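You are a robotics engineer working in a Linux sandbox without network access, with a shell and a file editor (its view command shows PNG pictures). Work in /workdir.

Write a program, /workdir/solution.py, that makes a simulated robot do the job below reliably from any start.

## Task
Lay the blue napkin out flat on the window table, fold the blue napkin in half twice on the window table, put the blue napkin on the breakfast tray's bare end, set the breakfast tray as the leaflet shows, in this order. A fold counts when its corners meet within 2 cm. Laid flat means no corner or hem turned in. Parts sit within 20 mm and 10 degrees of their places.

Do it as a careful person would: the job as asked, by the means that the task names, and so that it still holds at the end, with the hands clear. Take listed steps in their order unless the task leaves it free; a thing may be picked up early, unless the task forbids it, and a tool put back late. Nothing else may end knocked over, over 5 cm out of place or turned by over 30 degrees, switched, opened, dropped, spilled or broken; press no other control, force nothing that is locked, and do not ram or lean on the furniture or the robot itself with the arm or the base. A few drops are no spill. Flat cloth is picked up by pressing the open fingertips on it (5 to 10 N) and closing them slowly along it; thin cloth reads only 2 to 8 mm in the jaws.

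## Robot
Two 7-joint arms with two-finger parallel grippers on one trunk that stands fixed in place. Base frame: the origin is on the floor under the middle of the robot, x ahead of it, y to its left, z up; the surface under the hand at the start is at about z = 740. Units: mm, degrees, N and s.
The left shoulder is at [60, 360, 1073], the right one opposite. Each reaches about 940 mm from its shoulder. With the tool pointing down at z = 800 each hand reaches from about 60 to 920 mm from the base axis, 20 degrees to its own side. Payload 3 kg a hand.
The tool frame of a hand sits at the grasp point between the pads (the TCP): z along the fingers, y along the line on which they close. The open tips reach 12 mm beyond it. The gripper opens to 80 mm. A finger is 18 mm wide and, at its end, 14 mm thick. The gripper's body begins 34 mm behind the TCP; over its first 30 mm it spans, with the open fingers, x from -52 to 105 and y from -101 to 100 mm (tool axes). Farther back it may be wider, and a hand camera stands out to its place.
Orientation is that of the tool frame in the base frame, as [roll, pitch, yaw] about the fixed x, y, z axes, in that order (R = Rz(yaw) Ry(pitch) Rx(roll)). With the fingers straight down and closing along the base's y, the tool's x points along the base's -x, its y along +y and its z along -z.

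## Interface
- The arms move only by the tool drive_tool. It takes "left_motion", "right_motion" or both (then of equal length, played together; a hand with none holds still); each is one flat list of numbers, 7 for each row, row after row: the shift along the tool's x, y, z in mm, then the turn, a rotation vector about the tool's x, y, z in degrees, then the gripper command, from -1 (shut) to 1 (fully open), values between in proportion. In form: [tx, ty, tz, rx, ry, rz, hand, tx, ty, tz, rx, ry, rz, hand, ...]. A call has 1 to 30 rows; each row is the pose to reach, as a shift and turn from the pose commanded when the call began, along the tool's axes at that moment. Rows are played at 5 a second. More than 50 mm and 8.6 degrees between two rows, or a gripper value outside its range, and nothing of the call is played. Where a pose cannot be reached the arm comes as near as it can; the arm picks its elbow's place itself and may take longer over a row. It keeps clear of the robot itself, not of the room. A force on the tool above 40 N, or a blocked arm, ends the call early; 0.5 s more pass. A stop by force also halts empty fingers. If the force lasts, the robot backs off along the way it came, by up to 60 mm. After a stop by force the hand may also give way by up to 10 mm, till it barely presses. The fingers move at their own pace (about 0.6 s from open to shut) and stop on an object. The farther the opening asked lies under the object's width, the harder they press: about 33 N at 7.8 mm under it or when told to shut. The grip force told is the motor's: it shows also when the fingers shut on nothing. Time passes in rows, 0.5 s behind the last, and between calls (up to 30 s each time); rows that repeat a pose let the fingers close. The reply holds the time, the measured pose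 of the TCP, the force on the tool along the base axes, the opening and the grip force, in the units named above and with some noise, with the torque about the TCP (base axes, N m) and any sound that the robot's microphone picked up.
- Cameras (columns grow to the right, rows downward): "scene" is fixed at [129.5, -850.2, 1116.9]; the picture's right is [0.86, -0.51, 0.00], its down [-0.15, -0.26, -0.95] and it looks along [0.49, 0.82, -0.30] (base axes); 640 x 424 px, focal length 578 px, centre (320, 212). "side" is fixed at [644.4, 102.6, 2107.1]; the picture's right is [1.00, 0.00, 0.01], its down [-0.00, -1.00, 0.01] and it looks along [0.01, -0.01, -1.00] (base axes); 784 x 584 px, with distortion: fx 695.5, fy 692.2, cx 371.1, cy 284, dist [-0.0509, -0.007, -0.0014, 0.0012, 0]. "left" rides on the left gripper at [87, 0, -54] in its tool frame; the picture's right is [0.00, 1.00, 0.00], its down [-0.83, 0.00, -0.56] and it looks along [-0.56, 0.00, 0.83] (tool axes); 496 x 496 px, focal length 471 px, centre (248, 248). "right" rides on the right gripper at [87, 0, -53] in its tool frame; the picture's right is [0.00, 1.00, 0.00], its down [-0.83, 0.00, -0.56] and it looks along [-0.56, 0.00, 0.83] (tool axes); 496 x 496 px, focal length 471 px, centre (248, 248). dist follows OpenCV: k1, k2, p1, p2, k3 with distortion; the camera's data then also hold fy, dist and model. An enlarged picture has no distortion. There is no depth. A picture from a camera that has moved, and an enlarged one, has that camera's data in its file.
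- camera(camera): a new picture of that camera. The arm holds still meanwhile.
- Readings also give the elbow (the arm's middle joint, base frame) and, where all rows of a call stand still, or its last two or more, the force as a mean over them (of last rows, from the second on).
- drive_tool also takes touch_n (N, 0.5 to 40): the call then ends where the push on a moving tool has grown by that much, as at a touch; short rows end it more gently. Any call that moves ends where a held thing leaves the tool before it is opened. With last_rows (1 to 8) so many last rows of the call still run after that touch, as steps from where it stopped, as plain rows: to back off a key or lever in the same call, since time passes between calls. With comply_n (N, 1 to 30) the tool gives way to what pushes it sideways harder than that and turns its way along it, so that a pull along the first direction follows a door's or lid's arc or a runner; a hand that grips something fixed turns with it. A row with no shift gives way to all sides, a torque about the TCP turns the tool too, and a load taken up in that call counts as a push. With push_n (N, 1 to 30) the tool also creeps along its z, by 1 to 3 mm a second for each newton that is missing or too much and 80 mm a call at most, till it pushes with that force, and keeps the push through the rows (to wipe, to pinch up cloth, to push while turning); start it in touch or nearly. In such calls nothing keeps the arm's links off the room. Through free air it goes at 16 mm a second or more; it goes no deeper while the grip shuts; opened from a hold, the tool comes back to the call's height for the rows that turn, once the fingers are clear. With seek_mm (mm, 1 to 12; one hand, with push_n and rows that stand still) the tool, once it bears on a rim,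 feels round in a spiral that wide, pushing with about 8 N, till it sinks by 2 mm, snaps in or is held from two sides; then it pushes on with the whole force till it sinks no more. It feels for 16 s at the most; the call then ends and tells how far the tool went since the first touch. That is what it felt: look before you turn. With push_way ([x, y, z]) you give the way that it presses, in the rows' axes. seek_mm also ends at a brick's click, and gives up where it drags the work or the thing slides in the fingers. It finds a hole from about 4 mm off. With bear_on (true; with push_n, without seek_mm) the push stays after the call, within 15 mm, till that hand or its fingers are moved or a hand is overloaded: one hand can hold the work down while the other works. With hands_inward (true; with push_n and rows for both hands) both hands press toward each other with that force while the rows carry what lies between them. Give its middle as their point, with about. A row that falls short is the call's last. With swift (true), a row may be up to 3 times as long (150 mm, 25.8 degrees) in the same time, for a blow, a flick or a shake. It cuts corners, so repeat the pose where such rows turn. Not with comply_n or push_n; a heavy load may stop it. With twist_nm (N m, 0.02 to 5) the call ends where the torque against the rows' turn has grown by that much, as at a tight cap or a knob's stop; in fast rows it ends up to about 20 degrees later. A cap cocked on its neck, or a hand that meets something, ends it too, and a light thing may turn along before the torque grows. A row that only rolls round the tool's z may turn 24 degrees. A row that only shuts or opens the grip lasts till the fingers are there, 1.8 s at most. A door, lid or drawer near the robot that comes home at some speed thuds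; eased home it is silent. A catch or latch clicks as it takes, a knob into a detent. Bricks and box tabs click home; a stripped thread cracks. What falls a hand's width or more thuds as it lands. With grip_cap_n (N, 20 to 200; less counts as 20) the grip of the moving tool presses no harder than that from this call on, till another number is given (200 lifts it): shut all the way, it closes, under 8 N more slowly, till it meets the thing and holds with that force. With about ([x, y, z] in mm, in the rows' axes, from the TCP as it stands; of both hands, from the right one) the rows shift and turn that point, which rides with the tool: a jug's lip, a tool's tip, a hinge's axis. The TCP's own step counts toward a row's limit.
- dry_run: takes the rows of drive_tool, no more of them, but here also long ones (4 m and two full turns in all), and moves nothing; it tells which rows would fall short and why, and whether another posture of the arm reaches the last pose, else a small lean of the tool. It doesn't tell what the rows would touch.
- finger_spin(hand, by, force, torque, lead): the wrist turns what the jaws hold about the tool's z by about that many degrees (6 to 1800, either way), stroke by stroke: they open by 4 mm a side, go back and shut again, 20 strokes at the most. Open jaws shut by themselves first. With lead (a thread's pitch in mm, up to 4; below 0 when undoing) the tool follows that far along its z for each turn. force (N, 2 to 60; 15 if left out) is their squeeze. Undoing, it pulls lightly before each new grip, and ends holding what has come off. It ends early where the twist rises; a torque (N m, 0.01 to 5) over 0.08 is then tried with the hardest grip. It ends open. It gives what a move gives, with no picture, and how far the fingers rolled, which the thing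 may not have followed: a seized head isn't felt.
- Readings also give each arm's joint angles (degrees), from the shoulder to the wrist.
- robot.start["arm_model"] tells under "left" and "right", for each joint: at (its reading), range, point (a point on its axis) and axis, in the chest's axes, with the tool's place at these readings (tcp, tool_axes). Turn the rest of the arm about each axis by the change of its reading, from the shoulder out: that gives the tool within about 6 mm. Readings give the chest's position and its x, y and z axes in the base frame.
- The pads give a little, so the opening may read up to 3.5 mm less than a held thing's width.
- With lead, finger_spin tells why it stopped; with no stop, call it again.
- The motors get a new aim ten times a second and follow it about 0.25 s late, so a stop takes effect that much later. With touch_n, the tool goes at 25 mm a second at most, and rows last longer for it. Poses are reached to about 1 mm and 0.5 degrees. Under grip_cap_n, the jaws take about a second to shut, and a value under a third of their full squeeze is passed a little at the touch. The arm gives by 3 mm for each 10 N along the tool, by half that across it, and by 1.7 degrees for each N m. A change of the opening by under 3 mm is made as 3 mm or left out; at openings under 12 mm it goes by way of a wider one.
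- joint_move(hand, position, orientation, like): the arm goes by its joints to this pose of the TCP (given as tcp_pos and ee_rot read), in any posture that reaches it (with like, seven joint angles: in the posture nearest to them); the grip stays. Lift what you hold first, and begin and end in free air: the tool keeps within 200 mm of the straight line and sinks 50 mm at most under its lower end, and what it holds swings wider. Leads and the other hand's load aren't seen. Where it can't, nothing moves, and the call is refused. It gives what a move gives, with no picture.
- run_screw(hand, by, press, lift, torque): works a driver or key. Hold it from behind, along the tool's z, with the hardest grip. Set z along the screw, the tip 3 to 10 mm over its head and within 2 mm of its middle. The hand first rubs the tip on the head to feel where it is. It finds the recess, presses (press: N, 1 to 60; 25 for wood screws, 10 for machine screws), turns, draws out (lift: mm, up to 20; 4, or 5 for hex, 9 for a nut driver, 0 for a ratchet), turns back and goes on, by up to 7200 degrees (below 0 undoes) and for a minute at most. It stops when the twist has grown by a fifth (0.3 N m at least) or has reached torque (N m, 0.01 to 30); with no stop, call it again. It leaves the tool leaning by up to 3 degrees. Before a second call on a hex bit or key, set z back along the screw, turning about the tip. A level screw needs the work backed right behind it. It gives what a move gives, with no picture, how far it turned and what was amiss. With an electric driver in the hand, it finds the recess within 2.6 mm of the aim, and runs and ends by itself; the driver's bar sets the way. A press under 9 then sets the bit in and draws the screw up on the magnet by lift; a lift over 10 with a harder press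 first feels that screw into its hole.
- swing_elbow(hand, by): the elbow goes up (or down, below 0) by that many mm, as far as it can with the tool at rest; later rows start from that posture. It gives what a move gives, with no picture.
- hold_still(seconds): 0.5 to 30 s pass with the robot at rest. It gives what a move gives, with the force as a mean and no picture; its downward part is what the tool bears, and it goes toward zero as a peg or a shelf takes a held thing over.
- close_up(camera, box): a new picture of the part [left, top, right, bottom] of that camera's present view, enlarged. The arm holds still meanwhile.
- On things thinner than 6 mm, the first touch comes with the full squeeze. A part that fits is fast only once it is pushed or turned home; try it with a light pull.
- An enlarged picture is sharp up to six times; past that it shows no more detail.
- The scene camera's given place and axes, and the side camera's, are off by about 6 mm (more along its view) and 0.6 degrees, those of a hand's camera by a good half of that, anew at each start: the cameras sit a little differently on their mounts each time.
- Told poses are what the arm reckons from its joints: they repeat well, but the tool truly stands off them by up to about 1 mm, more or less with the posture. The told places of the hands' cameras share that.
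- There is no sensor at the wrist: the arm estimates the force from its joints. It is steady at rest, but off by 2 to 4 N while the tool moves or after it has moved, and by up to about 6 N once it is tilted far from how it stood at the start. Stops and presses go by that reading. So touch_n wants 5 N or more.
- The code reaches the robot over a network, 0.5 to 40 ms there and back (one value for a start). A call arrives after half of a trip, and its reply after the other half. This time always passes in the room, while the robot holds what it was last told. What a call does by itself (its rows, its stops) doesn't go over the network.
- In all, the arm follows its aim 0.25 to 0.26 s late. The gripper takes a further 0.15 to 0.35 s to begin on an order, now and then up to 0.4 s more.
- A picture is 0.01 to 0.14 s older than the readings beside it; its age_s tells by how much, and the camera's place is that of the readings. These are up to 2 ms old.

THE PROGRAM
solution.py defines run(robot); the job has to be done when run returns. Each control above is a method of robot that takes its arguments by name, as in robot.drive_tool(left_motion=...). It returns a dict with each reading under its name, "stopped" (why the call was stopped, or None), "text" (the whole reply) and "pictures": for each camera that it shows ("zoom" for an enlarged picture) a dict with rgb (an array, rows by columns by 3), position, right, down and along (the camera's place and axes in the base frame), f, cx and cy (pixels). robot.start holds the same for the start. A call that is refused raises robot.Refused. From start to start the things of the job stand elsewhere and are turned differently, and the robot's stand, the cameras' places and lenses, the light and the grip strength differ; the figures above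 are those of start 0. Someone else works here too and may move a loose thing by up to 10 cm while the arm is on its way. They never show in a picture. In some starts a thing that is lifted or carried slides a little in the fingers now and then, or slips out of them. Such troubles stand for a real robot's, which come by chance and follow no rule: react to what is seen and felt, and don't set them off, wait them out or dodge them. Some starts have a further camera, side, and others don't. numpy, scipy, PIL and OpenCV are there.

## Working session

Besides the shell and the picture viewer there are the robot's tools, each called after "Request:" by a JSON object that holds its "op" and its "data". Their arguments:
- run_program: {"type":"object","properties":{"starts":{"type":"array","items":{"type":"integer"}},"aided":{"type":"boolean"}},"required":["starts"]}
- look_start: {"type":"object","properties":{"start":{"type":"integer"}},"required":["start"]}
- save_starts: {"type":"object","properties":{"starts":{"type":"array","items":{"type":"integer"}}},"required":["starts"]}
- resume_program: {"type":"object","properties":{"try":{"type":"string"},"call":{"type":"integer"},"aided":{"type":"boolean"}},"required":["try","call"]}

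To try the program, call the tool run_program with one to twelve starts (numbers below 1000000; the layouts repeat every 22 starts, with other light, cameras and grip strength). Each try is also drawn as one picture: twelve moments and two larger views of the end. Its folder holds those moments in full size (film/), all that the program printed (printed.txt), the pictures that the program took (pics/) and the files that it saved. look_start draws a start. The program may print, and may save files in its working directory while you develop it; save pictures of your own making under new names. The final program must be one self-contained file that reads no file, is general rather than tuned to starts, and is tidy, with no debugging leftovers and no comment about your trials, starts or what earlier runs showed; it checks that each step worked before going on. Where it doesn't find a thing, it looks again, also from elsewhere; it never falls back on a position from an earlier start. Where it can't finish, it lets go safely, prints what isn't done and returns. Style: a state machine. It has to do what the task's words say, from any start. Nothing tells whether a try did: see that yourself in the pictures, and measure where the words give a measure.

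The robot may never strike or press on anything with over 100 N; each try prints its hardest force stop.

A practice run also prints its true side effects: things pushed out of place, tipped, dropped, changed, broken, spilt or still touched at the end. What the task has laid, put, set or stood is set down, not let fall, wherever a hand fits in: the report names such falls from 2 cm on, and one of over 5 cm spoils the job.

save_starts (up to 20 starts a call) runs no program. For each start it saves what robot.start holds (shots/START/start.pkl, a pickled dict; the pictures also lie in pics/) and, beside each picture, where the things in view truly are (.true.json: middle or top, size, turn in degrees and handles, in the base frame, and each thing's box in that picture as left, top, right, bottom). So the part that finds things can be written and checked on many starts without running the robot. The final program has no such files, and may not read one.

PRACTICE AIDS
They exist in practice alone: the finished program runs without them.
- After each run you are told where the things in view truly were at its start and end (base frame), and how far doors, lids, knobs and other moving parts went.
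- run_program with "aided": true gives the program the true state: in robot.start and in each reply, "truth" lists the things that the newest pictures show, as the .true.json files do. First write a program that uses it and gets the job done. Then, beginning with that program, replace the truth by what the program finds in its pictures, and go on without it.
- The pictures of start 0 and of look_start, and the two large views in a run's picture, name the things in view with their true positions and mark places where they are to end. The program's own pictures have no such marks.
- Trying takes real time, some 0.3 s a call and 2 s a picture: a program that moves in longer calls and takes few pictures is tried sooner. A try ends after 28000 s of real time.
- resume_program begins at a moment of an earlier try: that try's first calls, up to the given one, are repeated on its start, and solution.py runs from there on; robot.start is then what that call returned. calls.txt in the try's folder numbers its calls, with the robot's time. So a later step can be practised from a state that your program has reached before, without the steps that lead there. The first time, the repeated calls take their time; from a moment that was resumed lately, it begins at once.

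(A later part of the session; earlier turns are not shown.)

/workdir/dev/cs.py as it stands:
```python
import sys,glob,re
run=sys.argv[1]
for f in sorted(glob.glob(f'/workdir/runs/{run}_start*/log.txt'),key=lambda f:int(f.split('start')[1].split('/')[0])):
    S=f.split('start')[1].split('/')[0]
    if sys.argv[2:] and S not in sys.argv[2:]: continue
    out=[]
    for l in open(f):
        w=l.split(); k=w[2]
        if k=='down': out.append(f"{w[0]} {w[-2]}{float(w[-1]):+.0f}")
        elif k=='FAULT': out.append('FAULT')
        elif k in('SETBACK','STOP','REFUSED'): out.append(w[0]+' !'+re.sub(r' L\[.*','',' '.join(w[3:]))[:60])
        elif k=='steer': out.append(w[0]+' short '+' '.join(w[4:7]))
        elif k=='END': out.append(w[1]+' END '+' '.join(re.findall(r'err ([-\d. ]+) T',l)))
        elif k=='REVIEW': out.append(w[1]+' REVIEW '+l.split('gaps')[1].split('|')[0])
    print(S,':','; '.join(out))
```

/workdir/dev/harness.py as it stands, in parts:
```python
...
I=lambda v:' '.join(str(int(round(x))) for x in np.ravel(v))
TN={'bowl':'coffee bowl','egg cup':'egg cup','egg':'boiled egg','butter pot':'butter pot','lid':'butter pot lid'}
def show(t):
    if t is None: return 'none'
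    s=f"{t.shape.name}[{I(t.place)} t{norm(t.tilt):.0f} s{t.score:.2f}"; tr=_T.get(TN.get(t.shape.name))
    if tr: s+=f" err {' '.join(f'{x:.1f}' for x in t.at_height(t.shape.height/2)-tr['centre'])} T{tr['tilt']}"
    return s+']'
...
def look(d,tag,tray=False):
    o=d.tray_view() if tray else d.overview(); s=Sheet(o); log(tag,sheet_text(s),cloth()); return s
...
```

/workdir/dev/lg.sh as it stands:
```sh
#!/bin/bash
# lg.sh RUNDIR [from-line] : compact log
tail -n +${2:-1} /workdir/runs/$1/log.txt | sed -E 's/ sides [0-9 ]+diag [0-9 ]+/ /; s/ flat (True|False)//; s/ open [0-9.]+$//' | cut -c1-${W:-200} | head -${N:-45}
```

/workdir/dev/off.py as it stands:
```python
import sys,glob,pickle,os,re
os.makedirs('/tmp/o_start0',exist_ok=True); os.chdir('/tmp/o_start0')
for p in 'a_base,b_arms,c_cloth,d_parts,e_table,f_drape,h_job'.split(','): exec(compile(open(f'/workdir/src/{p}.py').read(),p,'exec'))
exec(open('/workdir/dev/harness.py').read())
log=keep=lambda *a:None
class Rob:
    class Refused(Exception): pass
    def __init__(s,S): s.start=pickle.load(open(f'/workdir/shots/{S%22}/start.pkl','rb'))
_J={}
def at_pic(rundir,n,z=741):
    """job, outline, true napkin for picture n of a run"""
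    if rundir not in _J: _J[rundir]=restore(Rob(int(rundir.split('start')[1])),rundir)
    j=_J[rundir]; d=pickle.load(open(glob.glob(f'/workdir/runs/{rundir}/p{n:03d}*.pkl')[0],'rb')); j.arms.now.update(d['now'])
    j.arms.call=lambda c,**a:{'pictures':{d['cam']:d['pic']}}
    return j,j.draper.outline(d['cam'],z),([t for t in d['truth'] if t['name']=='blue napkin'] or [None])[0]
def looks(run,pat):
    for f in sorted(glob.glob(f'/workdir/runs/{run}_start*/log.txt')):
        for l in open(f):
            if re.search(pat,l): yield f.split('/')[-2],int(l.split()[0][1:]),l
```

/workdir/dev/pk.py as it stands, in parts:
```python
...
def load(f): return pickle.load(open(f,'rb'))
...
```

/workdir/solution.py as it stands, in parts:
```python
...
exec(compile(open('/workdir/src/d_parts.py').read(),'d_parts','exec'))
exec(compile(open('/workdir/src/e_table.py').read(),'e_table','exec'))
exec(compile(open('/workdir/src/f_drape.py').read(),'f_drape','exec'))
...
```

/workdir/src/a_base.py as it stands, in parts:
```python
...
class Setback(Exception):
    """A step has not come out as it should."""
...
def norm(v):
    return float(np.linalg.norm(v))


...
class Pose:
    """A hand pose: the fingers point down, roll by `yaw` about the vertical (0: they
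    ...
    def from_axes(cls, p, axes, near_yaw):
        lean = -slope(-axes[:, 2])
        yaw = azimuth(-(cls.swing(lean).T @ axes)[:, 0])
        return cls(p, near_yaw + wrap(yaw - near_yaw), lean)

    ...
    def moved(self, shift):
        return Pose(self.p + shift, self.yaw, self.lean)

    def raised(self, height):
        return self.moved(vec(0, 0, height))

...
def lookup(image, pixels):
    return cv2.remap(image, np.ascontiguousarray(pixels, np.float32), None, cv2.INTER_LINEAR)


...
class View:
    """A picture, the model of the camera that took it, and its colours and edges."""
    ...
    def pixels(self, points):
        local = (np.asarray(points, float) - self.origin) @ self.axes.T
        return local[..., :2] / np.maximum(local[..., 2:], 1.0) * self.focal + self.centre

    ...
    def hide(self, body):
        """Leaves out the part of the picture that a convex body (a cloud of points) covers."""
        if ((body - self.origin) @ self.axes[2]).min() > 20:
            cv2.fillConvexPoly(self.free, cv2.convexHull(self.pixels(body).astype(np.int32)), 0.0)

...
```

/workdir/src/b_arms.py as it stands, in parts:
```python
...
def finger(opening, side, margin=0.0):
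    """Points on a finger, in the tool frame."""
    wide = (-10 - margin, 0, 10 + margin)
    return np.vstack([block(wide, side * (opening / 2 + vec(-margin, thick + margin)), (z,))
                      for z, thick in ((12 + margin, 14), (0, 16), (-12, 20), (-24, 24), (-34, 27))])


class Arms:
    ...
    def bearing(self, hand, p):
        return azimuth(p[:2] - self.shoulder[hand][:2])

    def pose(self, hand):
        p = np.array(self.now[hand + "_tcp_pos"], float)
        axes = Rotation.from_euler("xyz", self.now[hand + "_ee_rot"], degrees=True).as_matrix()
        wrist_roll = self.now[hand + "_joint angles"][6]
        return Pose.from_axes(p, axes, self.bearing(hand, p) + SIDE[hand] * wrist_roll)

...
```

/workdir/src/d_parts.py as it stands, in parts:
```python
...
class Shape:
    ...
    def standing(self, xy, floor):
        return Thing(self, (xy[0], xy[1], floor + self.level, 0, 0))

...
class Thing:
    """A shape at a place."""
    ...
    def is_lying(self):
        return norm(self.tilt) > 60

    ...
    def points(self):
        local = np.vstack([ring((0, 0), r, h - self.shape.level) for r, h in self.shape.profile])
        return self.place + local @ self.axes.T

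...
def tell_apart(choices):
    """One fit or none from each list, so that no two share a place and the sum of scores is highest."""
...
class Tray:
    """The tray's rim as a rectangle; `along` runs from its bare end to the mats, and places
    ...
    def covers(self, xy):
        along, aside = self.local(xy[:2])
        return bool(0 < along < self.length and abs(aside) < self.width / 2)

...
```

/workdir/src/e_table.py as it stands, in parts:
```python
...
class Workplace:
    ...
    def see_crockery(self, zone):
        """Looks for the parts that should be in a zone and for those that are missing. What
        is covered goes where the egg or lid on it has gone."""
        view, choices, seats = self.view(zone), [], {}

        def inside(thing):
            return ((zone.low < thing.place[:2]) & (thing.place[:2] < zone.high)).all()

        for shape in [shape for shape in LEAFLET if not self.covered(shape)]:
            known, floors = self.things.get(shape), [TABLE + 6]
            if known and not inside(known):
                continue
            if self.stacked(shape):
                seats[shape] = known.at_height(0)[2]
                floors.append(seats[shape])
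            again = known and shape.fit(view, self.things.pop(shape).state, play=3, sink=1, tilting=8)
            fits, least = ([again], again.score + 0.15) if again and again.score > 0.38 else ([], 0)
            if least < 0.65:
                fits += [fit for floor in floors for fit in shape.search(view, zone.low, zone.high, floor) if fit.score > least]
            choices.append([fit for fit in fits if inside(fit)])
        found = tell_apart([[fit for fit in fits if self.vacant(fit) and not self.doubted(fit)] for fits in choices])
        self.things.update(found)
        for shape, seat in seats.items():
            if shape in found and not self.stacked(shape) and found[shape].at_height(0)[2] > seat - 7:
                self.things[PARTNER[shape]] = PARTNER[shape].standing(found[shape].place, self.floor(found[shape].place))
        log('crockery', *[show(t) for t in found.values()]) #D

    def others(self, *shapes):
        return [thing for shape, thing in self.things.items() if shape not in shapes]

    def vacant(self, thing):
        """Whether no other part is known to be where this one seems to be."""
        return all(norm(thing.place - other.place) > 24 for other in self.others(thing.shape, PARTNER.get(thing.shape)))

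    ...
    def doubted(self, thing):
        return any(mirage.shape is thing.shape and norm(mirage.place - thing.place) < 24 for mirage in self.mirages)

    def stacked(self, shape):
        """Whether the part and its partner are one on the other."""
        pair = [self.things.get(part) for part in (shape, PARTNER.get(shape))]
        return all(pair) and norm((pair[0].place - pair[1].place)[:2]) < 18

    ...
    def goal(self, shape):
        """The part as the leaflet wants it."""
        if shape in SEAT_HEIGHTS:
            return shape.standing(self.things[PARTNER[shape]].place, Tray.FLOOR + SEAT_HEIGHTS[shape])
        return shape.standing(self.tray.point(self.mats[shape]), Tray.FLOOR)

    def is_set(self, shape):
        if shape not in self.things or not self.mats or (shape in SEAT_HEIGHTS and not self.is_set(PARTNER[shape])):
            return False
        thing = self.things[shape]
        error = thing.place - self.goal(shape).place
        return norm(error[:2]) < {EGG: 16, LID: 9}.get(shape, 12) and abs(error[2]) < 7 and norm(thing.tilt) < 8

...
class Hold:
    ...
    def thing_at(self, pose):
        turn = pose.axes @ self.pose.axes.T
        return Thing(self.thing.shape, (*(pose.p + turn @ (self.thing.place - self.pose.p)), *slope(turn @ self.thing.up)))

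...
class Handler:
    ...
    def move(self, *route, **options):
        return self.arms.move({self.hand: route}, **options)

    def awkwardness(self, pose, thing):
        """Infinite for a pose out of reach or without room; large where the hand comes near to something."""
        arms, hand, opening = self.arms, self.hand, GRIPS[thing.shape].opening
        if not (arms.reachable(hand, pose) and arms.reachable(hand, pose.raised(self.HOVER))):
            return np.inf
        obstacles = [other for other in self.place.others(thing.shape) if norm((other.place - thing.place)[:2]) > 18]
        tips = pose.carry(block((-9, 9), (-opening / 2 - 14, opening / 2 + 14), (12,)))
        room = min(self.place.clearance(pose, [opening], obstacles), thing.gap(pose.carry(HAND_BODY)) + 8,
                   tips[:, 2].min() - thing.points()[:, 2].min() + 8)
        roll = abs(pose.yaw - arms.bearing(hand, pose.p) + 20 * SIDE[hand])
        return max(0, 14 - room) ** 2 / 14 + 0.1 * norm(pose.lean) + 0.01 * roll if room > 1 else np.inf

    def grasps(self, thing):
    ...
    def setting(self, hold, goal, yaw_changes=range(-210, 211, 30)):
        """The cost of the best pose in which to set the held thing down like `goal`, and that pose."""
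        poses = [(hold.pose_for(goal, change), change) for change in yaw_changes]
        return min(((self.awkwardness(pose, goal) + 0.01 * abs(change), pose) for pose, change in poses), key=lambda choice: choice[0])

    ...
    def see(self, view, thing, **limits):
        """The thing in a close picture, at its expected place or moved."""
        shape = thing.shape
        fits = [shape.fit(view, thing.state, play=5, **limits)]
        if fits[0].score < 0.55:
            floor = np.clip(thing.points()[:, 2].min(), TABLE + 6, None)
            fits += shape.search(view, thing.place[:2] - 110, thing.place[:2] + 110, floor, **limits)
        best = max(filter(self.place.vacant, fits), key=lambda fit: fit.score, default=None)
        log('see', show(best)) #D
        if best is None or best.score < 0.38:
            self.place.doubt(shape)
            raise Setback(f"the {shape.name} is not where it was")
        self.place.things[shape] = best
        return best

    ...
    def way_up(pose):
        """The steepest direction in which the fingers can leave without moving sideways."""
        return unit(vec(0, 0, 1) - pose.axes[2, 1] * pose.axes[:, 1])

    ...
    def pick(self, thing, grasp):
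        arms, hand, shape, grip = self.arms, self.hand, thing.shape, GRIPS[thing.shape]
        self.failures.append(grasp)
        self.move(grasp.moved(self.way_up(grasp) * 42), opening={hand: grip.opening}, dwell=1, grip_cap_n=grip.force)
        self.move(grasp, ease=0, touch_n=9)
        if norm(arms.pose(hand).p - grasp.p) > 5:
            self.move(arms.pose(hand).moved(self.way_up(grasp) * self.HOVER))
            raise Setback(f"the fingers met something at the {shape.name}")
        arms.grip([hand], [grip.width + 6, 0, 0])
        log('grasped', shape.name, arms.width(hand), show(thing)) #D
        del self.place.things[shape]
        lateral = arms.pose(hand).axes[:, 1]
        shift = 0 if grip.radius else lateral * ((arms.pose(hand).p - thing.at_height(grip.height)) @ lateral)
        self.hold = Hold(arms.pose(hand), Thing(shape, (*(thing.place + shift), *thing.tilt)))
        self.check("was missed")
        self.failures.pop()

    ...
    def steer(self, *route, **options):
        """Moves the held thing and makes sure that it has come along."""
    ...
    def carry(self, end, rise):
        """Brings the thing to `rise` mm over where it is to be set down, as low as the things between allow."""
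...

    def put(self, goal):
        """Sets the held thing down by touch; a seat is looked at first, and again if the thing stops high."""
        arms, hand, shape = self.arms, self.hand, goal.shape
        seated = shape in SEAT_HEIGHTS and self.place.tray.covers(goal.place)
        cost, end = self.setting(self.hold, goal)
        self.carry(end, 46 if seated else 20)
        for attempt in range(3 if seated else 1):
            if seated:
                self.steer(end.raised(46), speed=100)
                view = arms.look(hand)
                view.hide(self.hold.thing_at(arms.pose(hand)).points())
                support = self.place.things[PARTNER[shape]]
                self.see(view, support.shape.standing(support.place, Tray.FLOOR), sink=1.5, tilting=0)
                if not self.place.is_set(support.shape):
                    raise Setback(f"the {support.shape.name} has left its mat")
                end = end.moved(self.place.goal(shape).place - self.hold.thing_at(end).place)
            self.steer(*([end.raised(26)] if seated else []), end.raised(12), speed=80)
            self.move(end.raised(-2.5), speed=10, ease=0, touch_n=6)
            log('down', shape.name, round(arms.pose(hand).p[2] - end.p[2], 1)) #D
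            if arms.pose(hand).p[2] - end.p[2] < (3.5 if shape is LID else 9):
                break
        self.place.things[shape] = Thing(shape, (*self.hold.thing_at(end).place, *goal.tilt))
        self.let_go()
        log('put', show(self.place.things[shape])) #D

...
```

```bash
cd /workdir; python dev/cs.py 050 | cut -c1-700; for s in 0 9 15; do grep -nE "FAULT|SETBACK" runs/050_start$s/log.txt | head -3 | cut -c1-60; done
```

```text
0 : #27 short 0 0 7; #29 bowl+3; #45 cup+0; #56 cup-0; FAULT; #72 !the egg has slipped out; #87 !the fingers met something at the egg; #100 !the fingers met something at the egg; #113 !the fingers met something at the egg; #126 !the fingers met something at the egg; #139 !the fingers met something at the egg; #153 !the egg is not seen the same way twice; #167 egg-0; #178 !the egg cup is not where it was; #181 egg-2; #195 !neither hand can take the egg cup; #202 !neither hand can take the egg cup; #230 !the egg cup is not where it was; #233 egg-2; #243 !neither hand can take the egg cup; #260 !neither hand can take the egg cup; #270 short -40 -47 0; #270 !the hand has not got through; #273 eg
2 : #27 short 1 -1 -7; #29 bowl-1; #38 short -1 0 -8; #40 bowl-1; #58 cup-1; #69 cup-1; #85 egg-0; FAULT; #96 !the egg has slipped out; #115 egg+6; #131 pot-0; #142 pot-1; #158 lid+0; #171 lid-2; 283s END -0.5 -1.7 -0.9 0.2 -1.1 -1.0 -1.9 -5.0 0.5 5.5 -5.2 -3.0 0.6 -3.8 0.0
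8 : #29 bowl+0; #38 short -1 -2 -8; #40 bowl+1; #56 cup+1; #67 cup+0; #83 egg+1; #96 egg+6; #112 pot-0; #128 lid+1; #141 lid-1; 246s END 0.4 0.3 -0.2 0.0 1.0 -0.4 -3.1 0.2 -0.7 4.2 -0.8 -4.4 -1.2 0.2 0.0
9 : #29 bowl-0; #45 cup-0; #56 cup+0; FAULT; #72 !the egg has slipped out; #90 egg-0; #101 !the egg cup has left its mat; #104 egg-2; #110 !neither hand can take the egg cup; #121 !the egg cup has left its mat; #124 egg-1; #130 !neither hand can take the egg cup; #141 !the egg cup has left its mat; #144 egg-1; #150 !neither hand can take the egg cup; #161 !the egg cup has left its mat; #164 egg-1; #170 !neither hand can take the egg cup; #181 !the egg cup has left its mat; #184 egg-1; #190 !neither hand can take the egg cup; #201 !the egg cup has left its mat; #204 egg-2; #210 !neither hand can take the egg cup; #221 !the egg cup has left its mat; #224 egg-1; #230 !neither hand can take the 
14 : #27 short -1 -1 -4; #29 bowl-0; #38 short -1 1 -8; #40 bowl-1; FAULT; #60 !the egg cup has slipped out; #76 cup-0; #87 cup-1; #103 egg-0; #116 egg+5; #132 pot-0; #143 pot-1; #161 lid-2; 272s END 1.1 1.6 -0.5 -0.3 1.5 -0.5 -3.4 -2.8 0.8 6.1 -3.0 -4.9 -0.5 -1.3 0.1
15 : #27 short -3 0 -5; #29 bowl+1; #45 cup-1; #56 cup+0; #72 egg+4; #81 !stopped in row 8 (left hand): the held thing left the tool; ; #83 !the part has slipped out; #104 !the egg cup is not where it was; #107 egg+1; #119 !the egg cup is not where it was; #131 !neither hand can take the egg cup; #142 !neither hand can take the egg cup; #170 !the egg cup is not where it was; #173 egg-1; #191 !neither hand can take the egg cup; #214 !the egg cup is not where it was; #226 !the egg cup has left its mat; #229 egg-1; #243 !the egg cup is not where it was; #246 egg-1; #260 !neither hand can take the egg cup; #271 !neither hand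 can take the egg cup; #290 !the egg cup is not where it was; #296 !ther
17 : #27 short -2 0 -4; #29 bowl-2; #45 !stopped in row 10 (right hand): the held thing left the tool; #47 !the part has slipped out; #61 !stopped in row 7 (right hand): the held thing left the tool;; #63 !the part has slipped out; #77 !stopped in row 14 (left hand): the held thing left the tool;; #79 !the part has slipped out; #96 cup-1; #112 egg-0; #125 egg+5; #145 pot-3; FAULT; #161 !the lid has slipped out; #165 !neither hand can take the lid; #182 lid-2; 288s END -0.9 -2.8 -0.6 -0.4 -1.6 -1.2 -3.9 -0.4 -0.6 6.4 -1.1 -7.0 -2.4 0.3 0.0
20 : FAULT; #29 !the bowl has slipped out; #45 bowl+2; #61 cup+1; #72 cup-0; #88 egg-0; #101 egg+6; #117 pot-1; #133 lid+1; #146 lid-2; 249s END 0.3 0.3 -0.4 0.7 -0.2 -0.1 -3.0 -2.4 -0.9 2.2 -2.4 -4.0 -2.6 -1.5 -0.0
36:#69 114s FAULT
37:#72 120s SETBACK the egg has slipped out L[490 415 1099|-
46:#87 135s SETBACK the fingers met something at the egg L[4
35:#69 114s FAULT
36:#72 120s SETBACK the egg has slipped out L[492 464 1101|0
55:#101 163s SETBACK the egg cup has left its mat L[881 407 
44:#83 142s SETBACK the part has slipped out L[728 162 872|-
58:#104 171s SETBACK the egg cup is not where it was L[889 4
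67:#119 200s SETBACK the egg cup is not where it was L[840 3
```

```bash
cd /workdir && grep -h END runs/050_start{2,20,17}/log.txt | grep -oE "egg\[[^]]*\]"; N=11 W=150 dev/lg.sh 050_start0 38; echo; N=17 W=150 dev/lg.sh 050_start9 44; echo;  N=16 W=150 dev/lg.sh 050_start15 45; echo; grep -E "see|grasped|STOP|plan" runs/050_start17/log.txt | sed -n '5,24p' | cut -c1-130
```

```text
egg[890 198 786 t0 s0.57 err 5.5 -5.2 -3.0 T4]
egg[881 199 786 t0 s0.49 err 2.2 -2.4 -4.0 T2]
egg[887 406 784 t0 s0.66 err 6.4 -1.1 -7.0 T1]
#76 123s crockery bowl[851 474 810 t0 s0.78 err -4.3 -2.7 2.4 T0] egg cup[880 350 791 t0 s0.67 err -1.9 -2.6 2.0 T0]
#78 123s crockery egg[699 -93 760 t95 s0.46 err -6.3 -0.1 -1.1 T90] butter pot[588 -88 778 t0 s0.78 err 1.8 1.8 -1.9 T0] lid[636 -248 766 t0 s0.62 err
#80 123s crockery egg[699 -93 759 t95 s0.45 err -5.7 0.3 -2.0 T90] butter pot[588 -88 778 t0 s0.78 err 1.8 1.8 -1.9 T0] lid[637 -248 766 t0 s0.61 err 
#80 123s plan right 705 -98 759 -41 -8 7 5.1 to 660 70 761 -68 59
#82 128s see egg[713 -96 761 t96 s0.74 err 1.1 1.6 -0.6 T90]
#82 128s plan right 706 -92 760 -31 10 -6 5.4 to 660 70 761 -77 47
#84 130s see egg[713 -97 760 t96 s0.71 err 2.1 0.7 -1.4 T90]
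#84 130s plan right 707 -93 759 -31 10 -6 4.0 to 660 70 761 -77 46
#87 135s SETBACK the fingers met something at the egg L[490 415 1099|-0] w79.9 fz-0 R[707 -93 821|-31] w62.6 fz1
#91 138s crockery bowl[851 474 810 t0 s0.78 err -4.3 -3.0 2.5 T0] egg cup[879 350 792 t0 s0.69 err -3.2 -2.7 2.9 T0]
#93 138s crockery egg[713 -95 761 t96 s0.39 err 1.2 2.7 -0.5 T90] butter pot[588 -88 779 t0 s0.77 err 1.6 1.8 -1.3 T0] lid[636 -248 767 t0 s0.63 err -

#84 131s plan right 699 -28 761 -37 5 -4 3.1 to 660 70 761 -72 54
#87 137s grasped egg 40.6 egg[705 -33 761 t91 s0.74 err 0.1 -0.5 -0.3 T90]
#87 137s carry level 776.0
#90 142s down egg -0.2
#92 146s put egg[660 70 761 t90 s1.00 err -0.2 -3.6 1.0 T90]
#92 146s plan left 654 75 761 -37 20 -15 16.8 to 881 407 789 0 0
#95 152s see egg[661 73 760 t90 s0.83 err 0.9 -0.7 -0.4 T90]
#95 152s plan left 655 78 760 -36 20 -15 18.4 to 881 407 789 0 0
#98 158s grasped egg 40.3 egg[661 73 760 t90 s0.83 err 0.9 -0.7 -0.4 T90]
#98 158s carry level 776.0
#101 163s see egg cup[984 394 772 t90 s0.46 err 100.3 -32.7 4.5 T0]
#101 163s SETBACK the egg cup has left its mat L[881 407 844|-126] w40.3 fz0 R[469 -165 1120|-0] w79.5 fz-1
#101 163s carry level 776.0
#104 172s down egg -1.7
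#106 175s put egg[660 70 761 t90 s1.00 err 0.7 -0.7 1.0 T90]
#110 178s crockery bowl[849 527 810 t0 s0.78 err -3.9 0.4 2.4 T0]
#110 178s SETBACK neither hand can take the egg cup L[488 465 1100|0] w80.0 fz-0 R[469 -165 1120|-0] w79.5 fz-2

#87 145s crockery bowl[853 526 812 t0 s0.78 err -3.1 -0.6 4.6 T0] egg cup[889 405 791 t0 s0.69 err 1.4 0.0 2.0 T0]
#89 145s crockery butter pot[750 -321 777 t0 s0.65 err 8.0 -5.8 -3.5 T0] lid[627 -176 766 t0 s0.54 err 1.5 -2.9 4.9 T0]
#92 149s crockery egg[718 164 774 t90 s0.57 err -12.4 -2.2 13.0 T104]
#92 149s plan left 711 160 774 33 26 17 14.3 to 889 405 789 0 0
#94 152s see egg[724 159 764 t90 s0.55 err 0.4 -2.7 3.0 T104]
#94 152s plan left 731 164 764 -145 -21 -14 22.4 to 889 405 789 0 0
#96 159s see egg[725 158 762 t95 s0.64 err 0.8 -2.4 0.5 T104]
#96 159s plan left 730 165 761 -127 -14 -19 24.8 to 889 405 789 0 0
#98 160s see egg[726 159 762 t95 s0.66 err 1.4 -1.3 0.6 T104]
#98 160s plan left 731 166 761 -124 -13 -20 21.7 to 889 405 789 0 0
#101 166s grasped egg 40.8 egg[726 159 762 t95 s0.66 err 1.4 1.7 0.6 T98]
#101 166s carry level 776.0
#104 171s see egg cup[887 407 790 t0 s0.00 err -1.1 1.7 0.9 T0]
#104 171s SETBACK the egg cup is not where it was L[889 404 842|-154] w40.8 fz-1 R[471 -167 1121|0] w79.6 fz-1
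#104 171s carry level 776.0
#107 180s down egg 1.0

#37 55s plan right 801 -281 795 45 0 28 3.1 to 658 70 782 0 0
#39 60s see egg cup[816 -283 787 t30 s0.65 err -0.0 1.0 -0.2 T30]
#39 60s plan right 815 -282 785 69 -7 24 5.2 to 658 70 782 0 0
#41 62s see egg cup[816 -282 787 t30 s0.65 err 0.3 1.4 -0.3 T30]
#41 62s plan right 816 -281 785 69 -7 24 3.7 to 658 70 782 0 0
#44 68s grasped egg cup 45.4 egg cup[816 -282 787 t30 s0.65 err 0.3 1.4 -0.3 T31]
#45 70s   STOP stopped in row 10 (right hand): the held thing left the tool; the commanded pose is now the measured one L[490 467 
#55 76s plan right 767 -174 794 45 0 0 0.2 to 658 70 782 0 0
#57 85s see egg cup[770 -172 794 t0 s0.73 err -0.2 0.7 -0.0 T0]
#57 85s plan right 770 -172 792 45 0 0 0.2 to 658 70 782 0 0
#60 91s grasped egg cup 46.8 egg cup[770 -172 794 t0 s0.73 err -0.2 0.7 -0.0 T0]
#61 93s   STOP stopped in row 7 (right hand): the held thing left the tool; the commanded pose is now the measured one L[490 468 1
#71 99s plan left 741 -119 793 -30 17 -10 7.4 to 880 406 789 0 0
#73 109s see egg cup[743 -119 793 t0 s0.71 err -0.4 -0.9 -0.9 T0]
#73 109s plan left 743 -119 791 -30 17 -10 7.4 to 880 406 789 0 0
#76 116s grasped egg cup 46.1 egg cup[743 -119 793 t0 s0.71 err -0.4 -0.9 -0.9 T0]
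#77 119s   STOP stopped in row 14 (left hand): the held thing left the tool; the commanded pose is now the measured one L[815 158 
#88 133s plan left 792 131 779 -30 11 -7 5.1 to 880 406 789 0 0
#90 138s see egg cup[794 129 781 t0 s0.72 err 0.3 -0.5 -1.2 T0]
#90 138s plan left 794 129 779 -30 11 -7 5.1 to 880 406 789 0 0
```

```bash
cd /workdir && sed -n '/^class View/,$p' src/a_base.py; grep -B4 -A1 "#270" runs/050_start0/log.txt | cut -c1-170 | head -9
```

```text
class View:
    """A picture, the model of the camera that took it, and its colours and edges."""

    def __init__(self, picture, shift=0.0):
        self.rgb = picture["rgb"]
        self.origin = np.array(picture["position"], float) + shift
        self.axes = np.array([picture["right"], picture["down"], picture["along"]], float)
        self.focal = float(picture["f"])
        self.centre = vec(picture["cx"], picture["cy"]) - 0.5
        self.size = vec(self.rgb.shape[1], self.rgb.shape[0])
        self.free = np.ones(self.rgb.shape[:2], np.float32)
        red, green, blue = cv2.split(np.log(cv2.GaussianBlur(self.rgb.astype(np.float32), (0, 0), 0.7) + 6))
        warm, pale = red - green, green - blue
        self.colours = {
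            "yellow": ramp(pale - warm, 0.18, 0.36),
            "brown": ramp(warm, 0.2, 0.3) * ramp(pale, 0.3, 0.42) * ramp(pale - warm, 0.42, 0.28),
            "white": ramp(np.abs(warm + pale), 0.44, 0.24),
            "blue": ramp(-warm - pale, -0.05, 0.2),
            "red": ramp(warm - pale, 0.0, 0.1),
            "cork": ramp(pale - warm, 0.0, 0.1),
        }
        self.channels = cv2.merge([(red + green + blue) / 3, 1.5 * warm, 1.5 * pale])
        self.fields = {}

    def pixels(self, points):
        local = (np.asarray(points, float) - self.origin) @ self.axes.T
        return local[..., :2] / np.maximum(local[..., 2:], 1.0) * self.focal + self.centre

    def scale(self, point):
        """Pixels to the millimetre at that point."""
        return self.focal / norm(point - self.origin)

    def hide(self, body):
        """Leaves out the part of the picture that a convex body (a cloud of points) covers."""
        if ((body - self.origin) @ self.axes[2]).min() > 20:
            cv2.fillConvexPoly(self.free, cv2.convexHull(self.pixels(body).astype(np.int32)), 0.0)

    def field(self, blur):
        """Each pixel's edge direction, as a doubled angle, scaled to 1 on the crest of an edge."""
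        if blur not in self.fields:
            smooth = cv2.GaussianBlur(self.channels, (0, 0), 0.7)
            du, dv = (cv2.Sobel(smooth, cv2.CV_32F, *order) / 8 for order in ((1, 0), (0, 1)))
            crest = cv2.dilate((du * du + dv * dv).sum(2), disc(2)) + 0.02 ** 2
            field = cv2.merge([(du * du - dv * dv).sum(2) / crest, (2 * du * dv).sum(2) / crest])
            self.fields[blur] = cv2.GaussianBlur(field, (0, 0), blur) * np.float32(np.hypot(1, blur))
        return self.fields[blur]

    def edge_match(self, points, normals, blur):
        """How well each row of outline points lies on edges of the picture. The normals are
        those of the planes through the camera that touch the outline there."""
        pixels = self.pixels(points)
        u, v = np.moveaxis(units(normals @ self.axes[:2].T), -1, 0)
        field, free = lookup(self.field(blur), pixels), lookup(self.free, pixels) * normals.any(-1)
        match = field[..., 0] * (u * u - v * v) + field[..., 1] * 2 * u * v
        return (match * free).sum(1) / np.maximum(free.sum(1), 0.5 * free.shape[1])

    def colour_match(self, points, colour):
        pixels = self.pixels(points)
        free = lookup(self.free, pixels)
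        return (lookup(self.colours[colour], pixels) * free).sum(1) / np.maximum(free.sum(1), 0.4 * free.shape[1])


class TopView:
    """A picture redrawn as seen from above on a level surface; rows run along x, columns along y."""

    def __init__(self, view, low, high, z, cell=1.0):
        self.low, self.cell = np.array(low, float), cell
        self.xy = np.moveaxis(np.mgrid[low[0]:high[0]:cell, low[1]:high[1]:cell], 0, -1)
        self.pixels = view.pixels(np.dstack([self.xy, np.full(self.xy.shape[:2], z)]))
        self.seen = self.sample(view.free) > 0.99

    def sample(self, image):
        return lookup(image, self.pixels)

    def value(self, grid, xy):
        index = (np.atleast_2d(xy) - self.low) / self.cell
        return ndimage.map_coordinates(grid.astype(np.float32), np.moveaxis(index, -1, 0), order=0)
#265 380s see egg[659 72 761 t94 s0.80 err 1.6 0.1 -0.7 T93]
#265 380s plan left 652 76 760 -31 19 -12 24.8 to 877 351 789 0 0
#268 386s grasped egg 40.3 egg[659 72 761 t94 s0.80 err 1.6 0.1 0.3 T93]
#268 386s carry level 836.0
#270 394s   NOTE ['left hand out of reach, approached as far as the arm can: row 1 (row 1: joint 2, 7 at its end (1 is at the shoulder); short by 14.0 mm and 8.0 degrees)
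#270 394s steer short -40 -47 0 -55 98 79 85 -45 30 -209
#270 394s SETBACK the hand has not got through L[837 304 867|-205] w40.3 fz1 R[471 -218 1121|0] w79.9 fz3
#270 394s carry level 776.0
#273 404s down egg -0.5
```

```bash
cd /workdir && python - <<'E'
s=open('src/e_table.py').read()
def rep(a,b,cnt=1):
    global s
    assert s.count(a)>=1,a
    s=s.replace(a,b)
rep("""            again = known and shape.fit(view, self.things.pop(shape).state, play=3, sink=1, tilting=8)
""","""            again = known and shape.fit(view, self.things.pop(shape).state, play=3, sink=1, tilting=8)
            if again and norm(again.place - known.place) < 7 and norm(again.tilt - known.tilt) < 8:
                again = Thing(shape, known.state, again.score)
""")
rep("""            choices.append([fit for fit in fits if inside(fit)])
        found = tell_apart([[fit for fit in fits if self.vacant(fit) and not self.doubted(fit)] for fits in choices])
""","""            choices.append(fits)
        found = tell_apart([list(filter(self.credible, fits)) for fits in choices])
""")
rep("""        view, choices, seats = self.view(zone), [], {}

        def inside(thing):
            return ((zone.low < thing.place[:2]) & (thing.place[:2] < zone.high)).all()

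""","""        view, choices, seats = self.view(zone), [], {}
""")
rep("            if known and not inside(known):","            if known and not ((zone.low < known.place[:2]) & (known.place[:2] < zone.high)).all():")
old=s[s.index("    def vacant(self, thing):"):s.index("    def stacked(self, shape):")]
rep(old,'''    def credible(self, thing):
        """Whether the part can be where it seems to be: short of the far things, and in nothing else's place."""
        rivals = self.others(thing.shape, PARTNER.get(thing.shape)) + [seen for seen in self.mirages if seen.shape is thing.shape]
        return thing.place[0] < self.far - 20 and all(norm(thing.place - rival.place) > 24 for rival in rivals)

    def doubt(self, shape):
        """Forgets where a part seemed to be, and for a while does not believe that place again."""
        self.mirages.append(self.things.pop(shape))

''')
rep("filter(self.place.vacant, fits)","filter(self.place.credible, fits)")
rep("""        roll = abs(pose.yaw - arms.bearing(hand, pose.p) + 20 * SIDE[hand])
        return max(0, 14 - room) ** 2 / 14 + 0.1 * norm(pose.lean) + 0.01 * roll if room > 1 else np.inf
""","""        roll = SIDE[hand] * (arms.bearing(hand, pose.p) - pose.yaw)
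        if room < 1 or abs(roll - 45) > 157 - 0.8 * norm(pose.lean):
            return np.inf
        return max(0, 14 - room) ** 2 / 14 + 0.1 * norm(pose.lean) + 0.01 * abs(roll - 20)
""")
rep("""        if norm(arms.pose(hand).p - grasp.p) > 5:
            self.move(arms.pose(hand).moved(self.way_up(grasp) * self.HOVER))
            raise Setback(f"the fingers met something at the {shape.name}")
""","""        short = norm(arms.pose(hand).p - grasp.p)
        if short > (17 if thing.is_lying() else 6):
            self.move(arms.pose(hand).moved(self.way_up(grasp) * self.HOVER))
            raise Setback(f"the fingers met something at the {shape.name}")
        log('short', round(short)) if short > 3 else 0 #D
""")
old=s[s.index("    def put(self, goal):"):s.index("            self.steer(*([end.raised(26)]")]
rep(old,'''    def see_seat(self, shape):
        """Looks past the held egg or lid at what it is to sit on, unless the hand hides that."""
        view, support = self.arms.look(self.hand), self.place.things[PARTNER[shape]]
        view.hide(self.hold.thing_at(self.arms.pose(self.hand)).points())
        log('seat visible', round(lookup(view.free, view.pixels(support.points()[None])).mean(), 2)) #D
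        if lookup(view.free, view.pixels(support.points()[None])).mean() > 0.6:
            self.see(view, support.shape.standing(support.place, Tray.FLOOR), sink=1.5, tilting=0)
        if not self.place.is_set(support.shape):
            raise Setback(f"the {support.shape.name} has left its mat")

    def put(self, goal):
        """Sets the held thing down by touch; a seat is looked at first, and again if the thing stops high."""
        arms, hand, shape = self.arms, self.hand, goal.shape
        seated = shape in SEAT_HEIGHTS and self.place.tray.covers(goal.place)
        cost, end = self.setting(self.hold, goal)
        self.carry(end, 46 if seated else 20)
        for attempt in range(3 if seated else 1):
            if seated:
                self.steer(end.raised(46), speed=100)
                self.see_seat(shape)
                end = end.moved(self.place.goal(shape).place - self.hold.thing_at(end).place)
''')
rep("        cost, end = self.setting(self.hold, goal)\n","        end = self.setting(self.hold, goal)[1]\n")
open('src/e_table.py','w').write(s)
E
cat > /tmp/t5.py <<'E'
exec(open('/workdir/dev/off.py').read())
for f,held in [('050_start9/p101',EGG),('050_start15/p104',EGG),('050_start8/p094',EGG),('050_start8/p139',LID),('050_start2/p113',EGG),('050_start0/p178',EGG)]:
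    g=glob.glob(f'/workdir/runs/{f}*.pkl')
    if not g: print('none',f); continue
    d=pickle.load(open(g[0],'rb')); ax=Rotation.from_euler('xyz',d['now']['left_ee_rot'],degrees=True).as_matrix(); v=View(d['pic'],ax@d['mount']['left'])
    _T.update({t['name']:t for t in d['truth']}); pose=Pose.from_axes(np.array(d['now']['left_tcp_pos']),ax,0)
    for side in (-1,1): v.hide(pose.carry(finger(d['now']['left_width'],side,1.5)))
    def th(sh): return Thing(sh,(*(np.array(_T[TN[sh.name]]['centre'],float)+vec(0,0,sh.level-sh.height/2)),0,0))
    v.hide(th(held).points()); print(f,I(pose.lean),lookup(v.free,v.pixels(th(PARTNER[held]).points()[None])).mean(),show(PARTNER[held].fit(v,th(PARTNER[held]).state,play=5,sink=1.5,tilting=0)))
E
python /tmp/t5.py
```

```text
050_start9/p101 38 53 0.0 egg cup[890 423 789 t0 s0.02 err 7.4 17.3 -0.1 T0]
050_start15/p104 64 31 0.0 egg cup[885 396 788 t0 s0.00 err -3.0 -8.6 -0.5 T0]
050_start8/p094 11 -6 1.0 egg cup[879 305 789 t0 s0.66 err -0.6 0.3 -0.2 T0]
050_start8/p139 0 0 0.875 butter pot[805 308 787 t0 s0.66 err 0.0 1.0 -0.5 T0]
050_start2/p113 17 -10 1.0 egg cup[884 201 788 t0 s0.70 err -0.6 -1.6 -0.8 T0]
050_start0/p178 33 56 0.0 egg cup[887 362 790 t0 s0.02 err 5.3 9.0 1.5 T0]
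```

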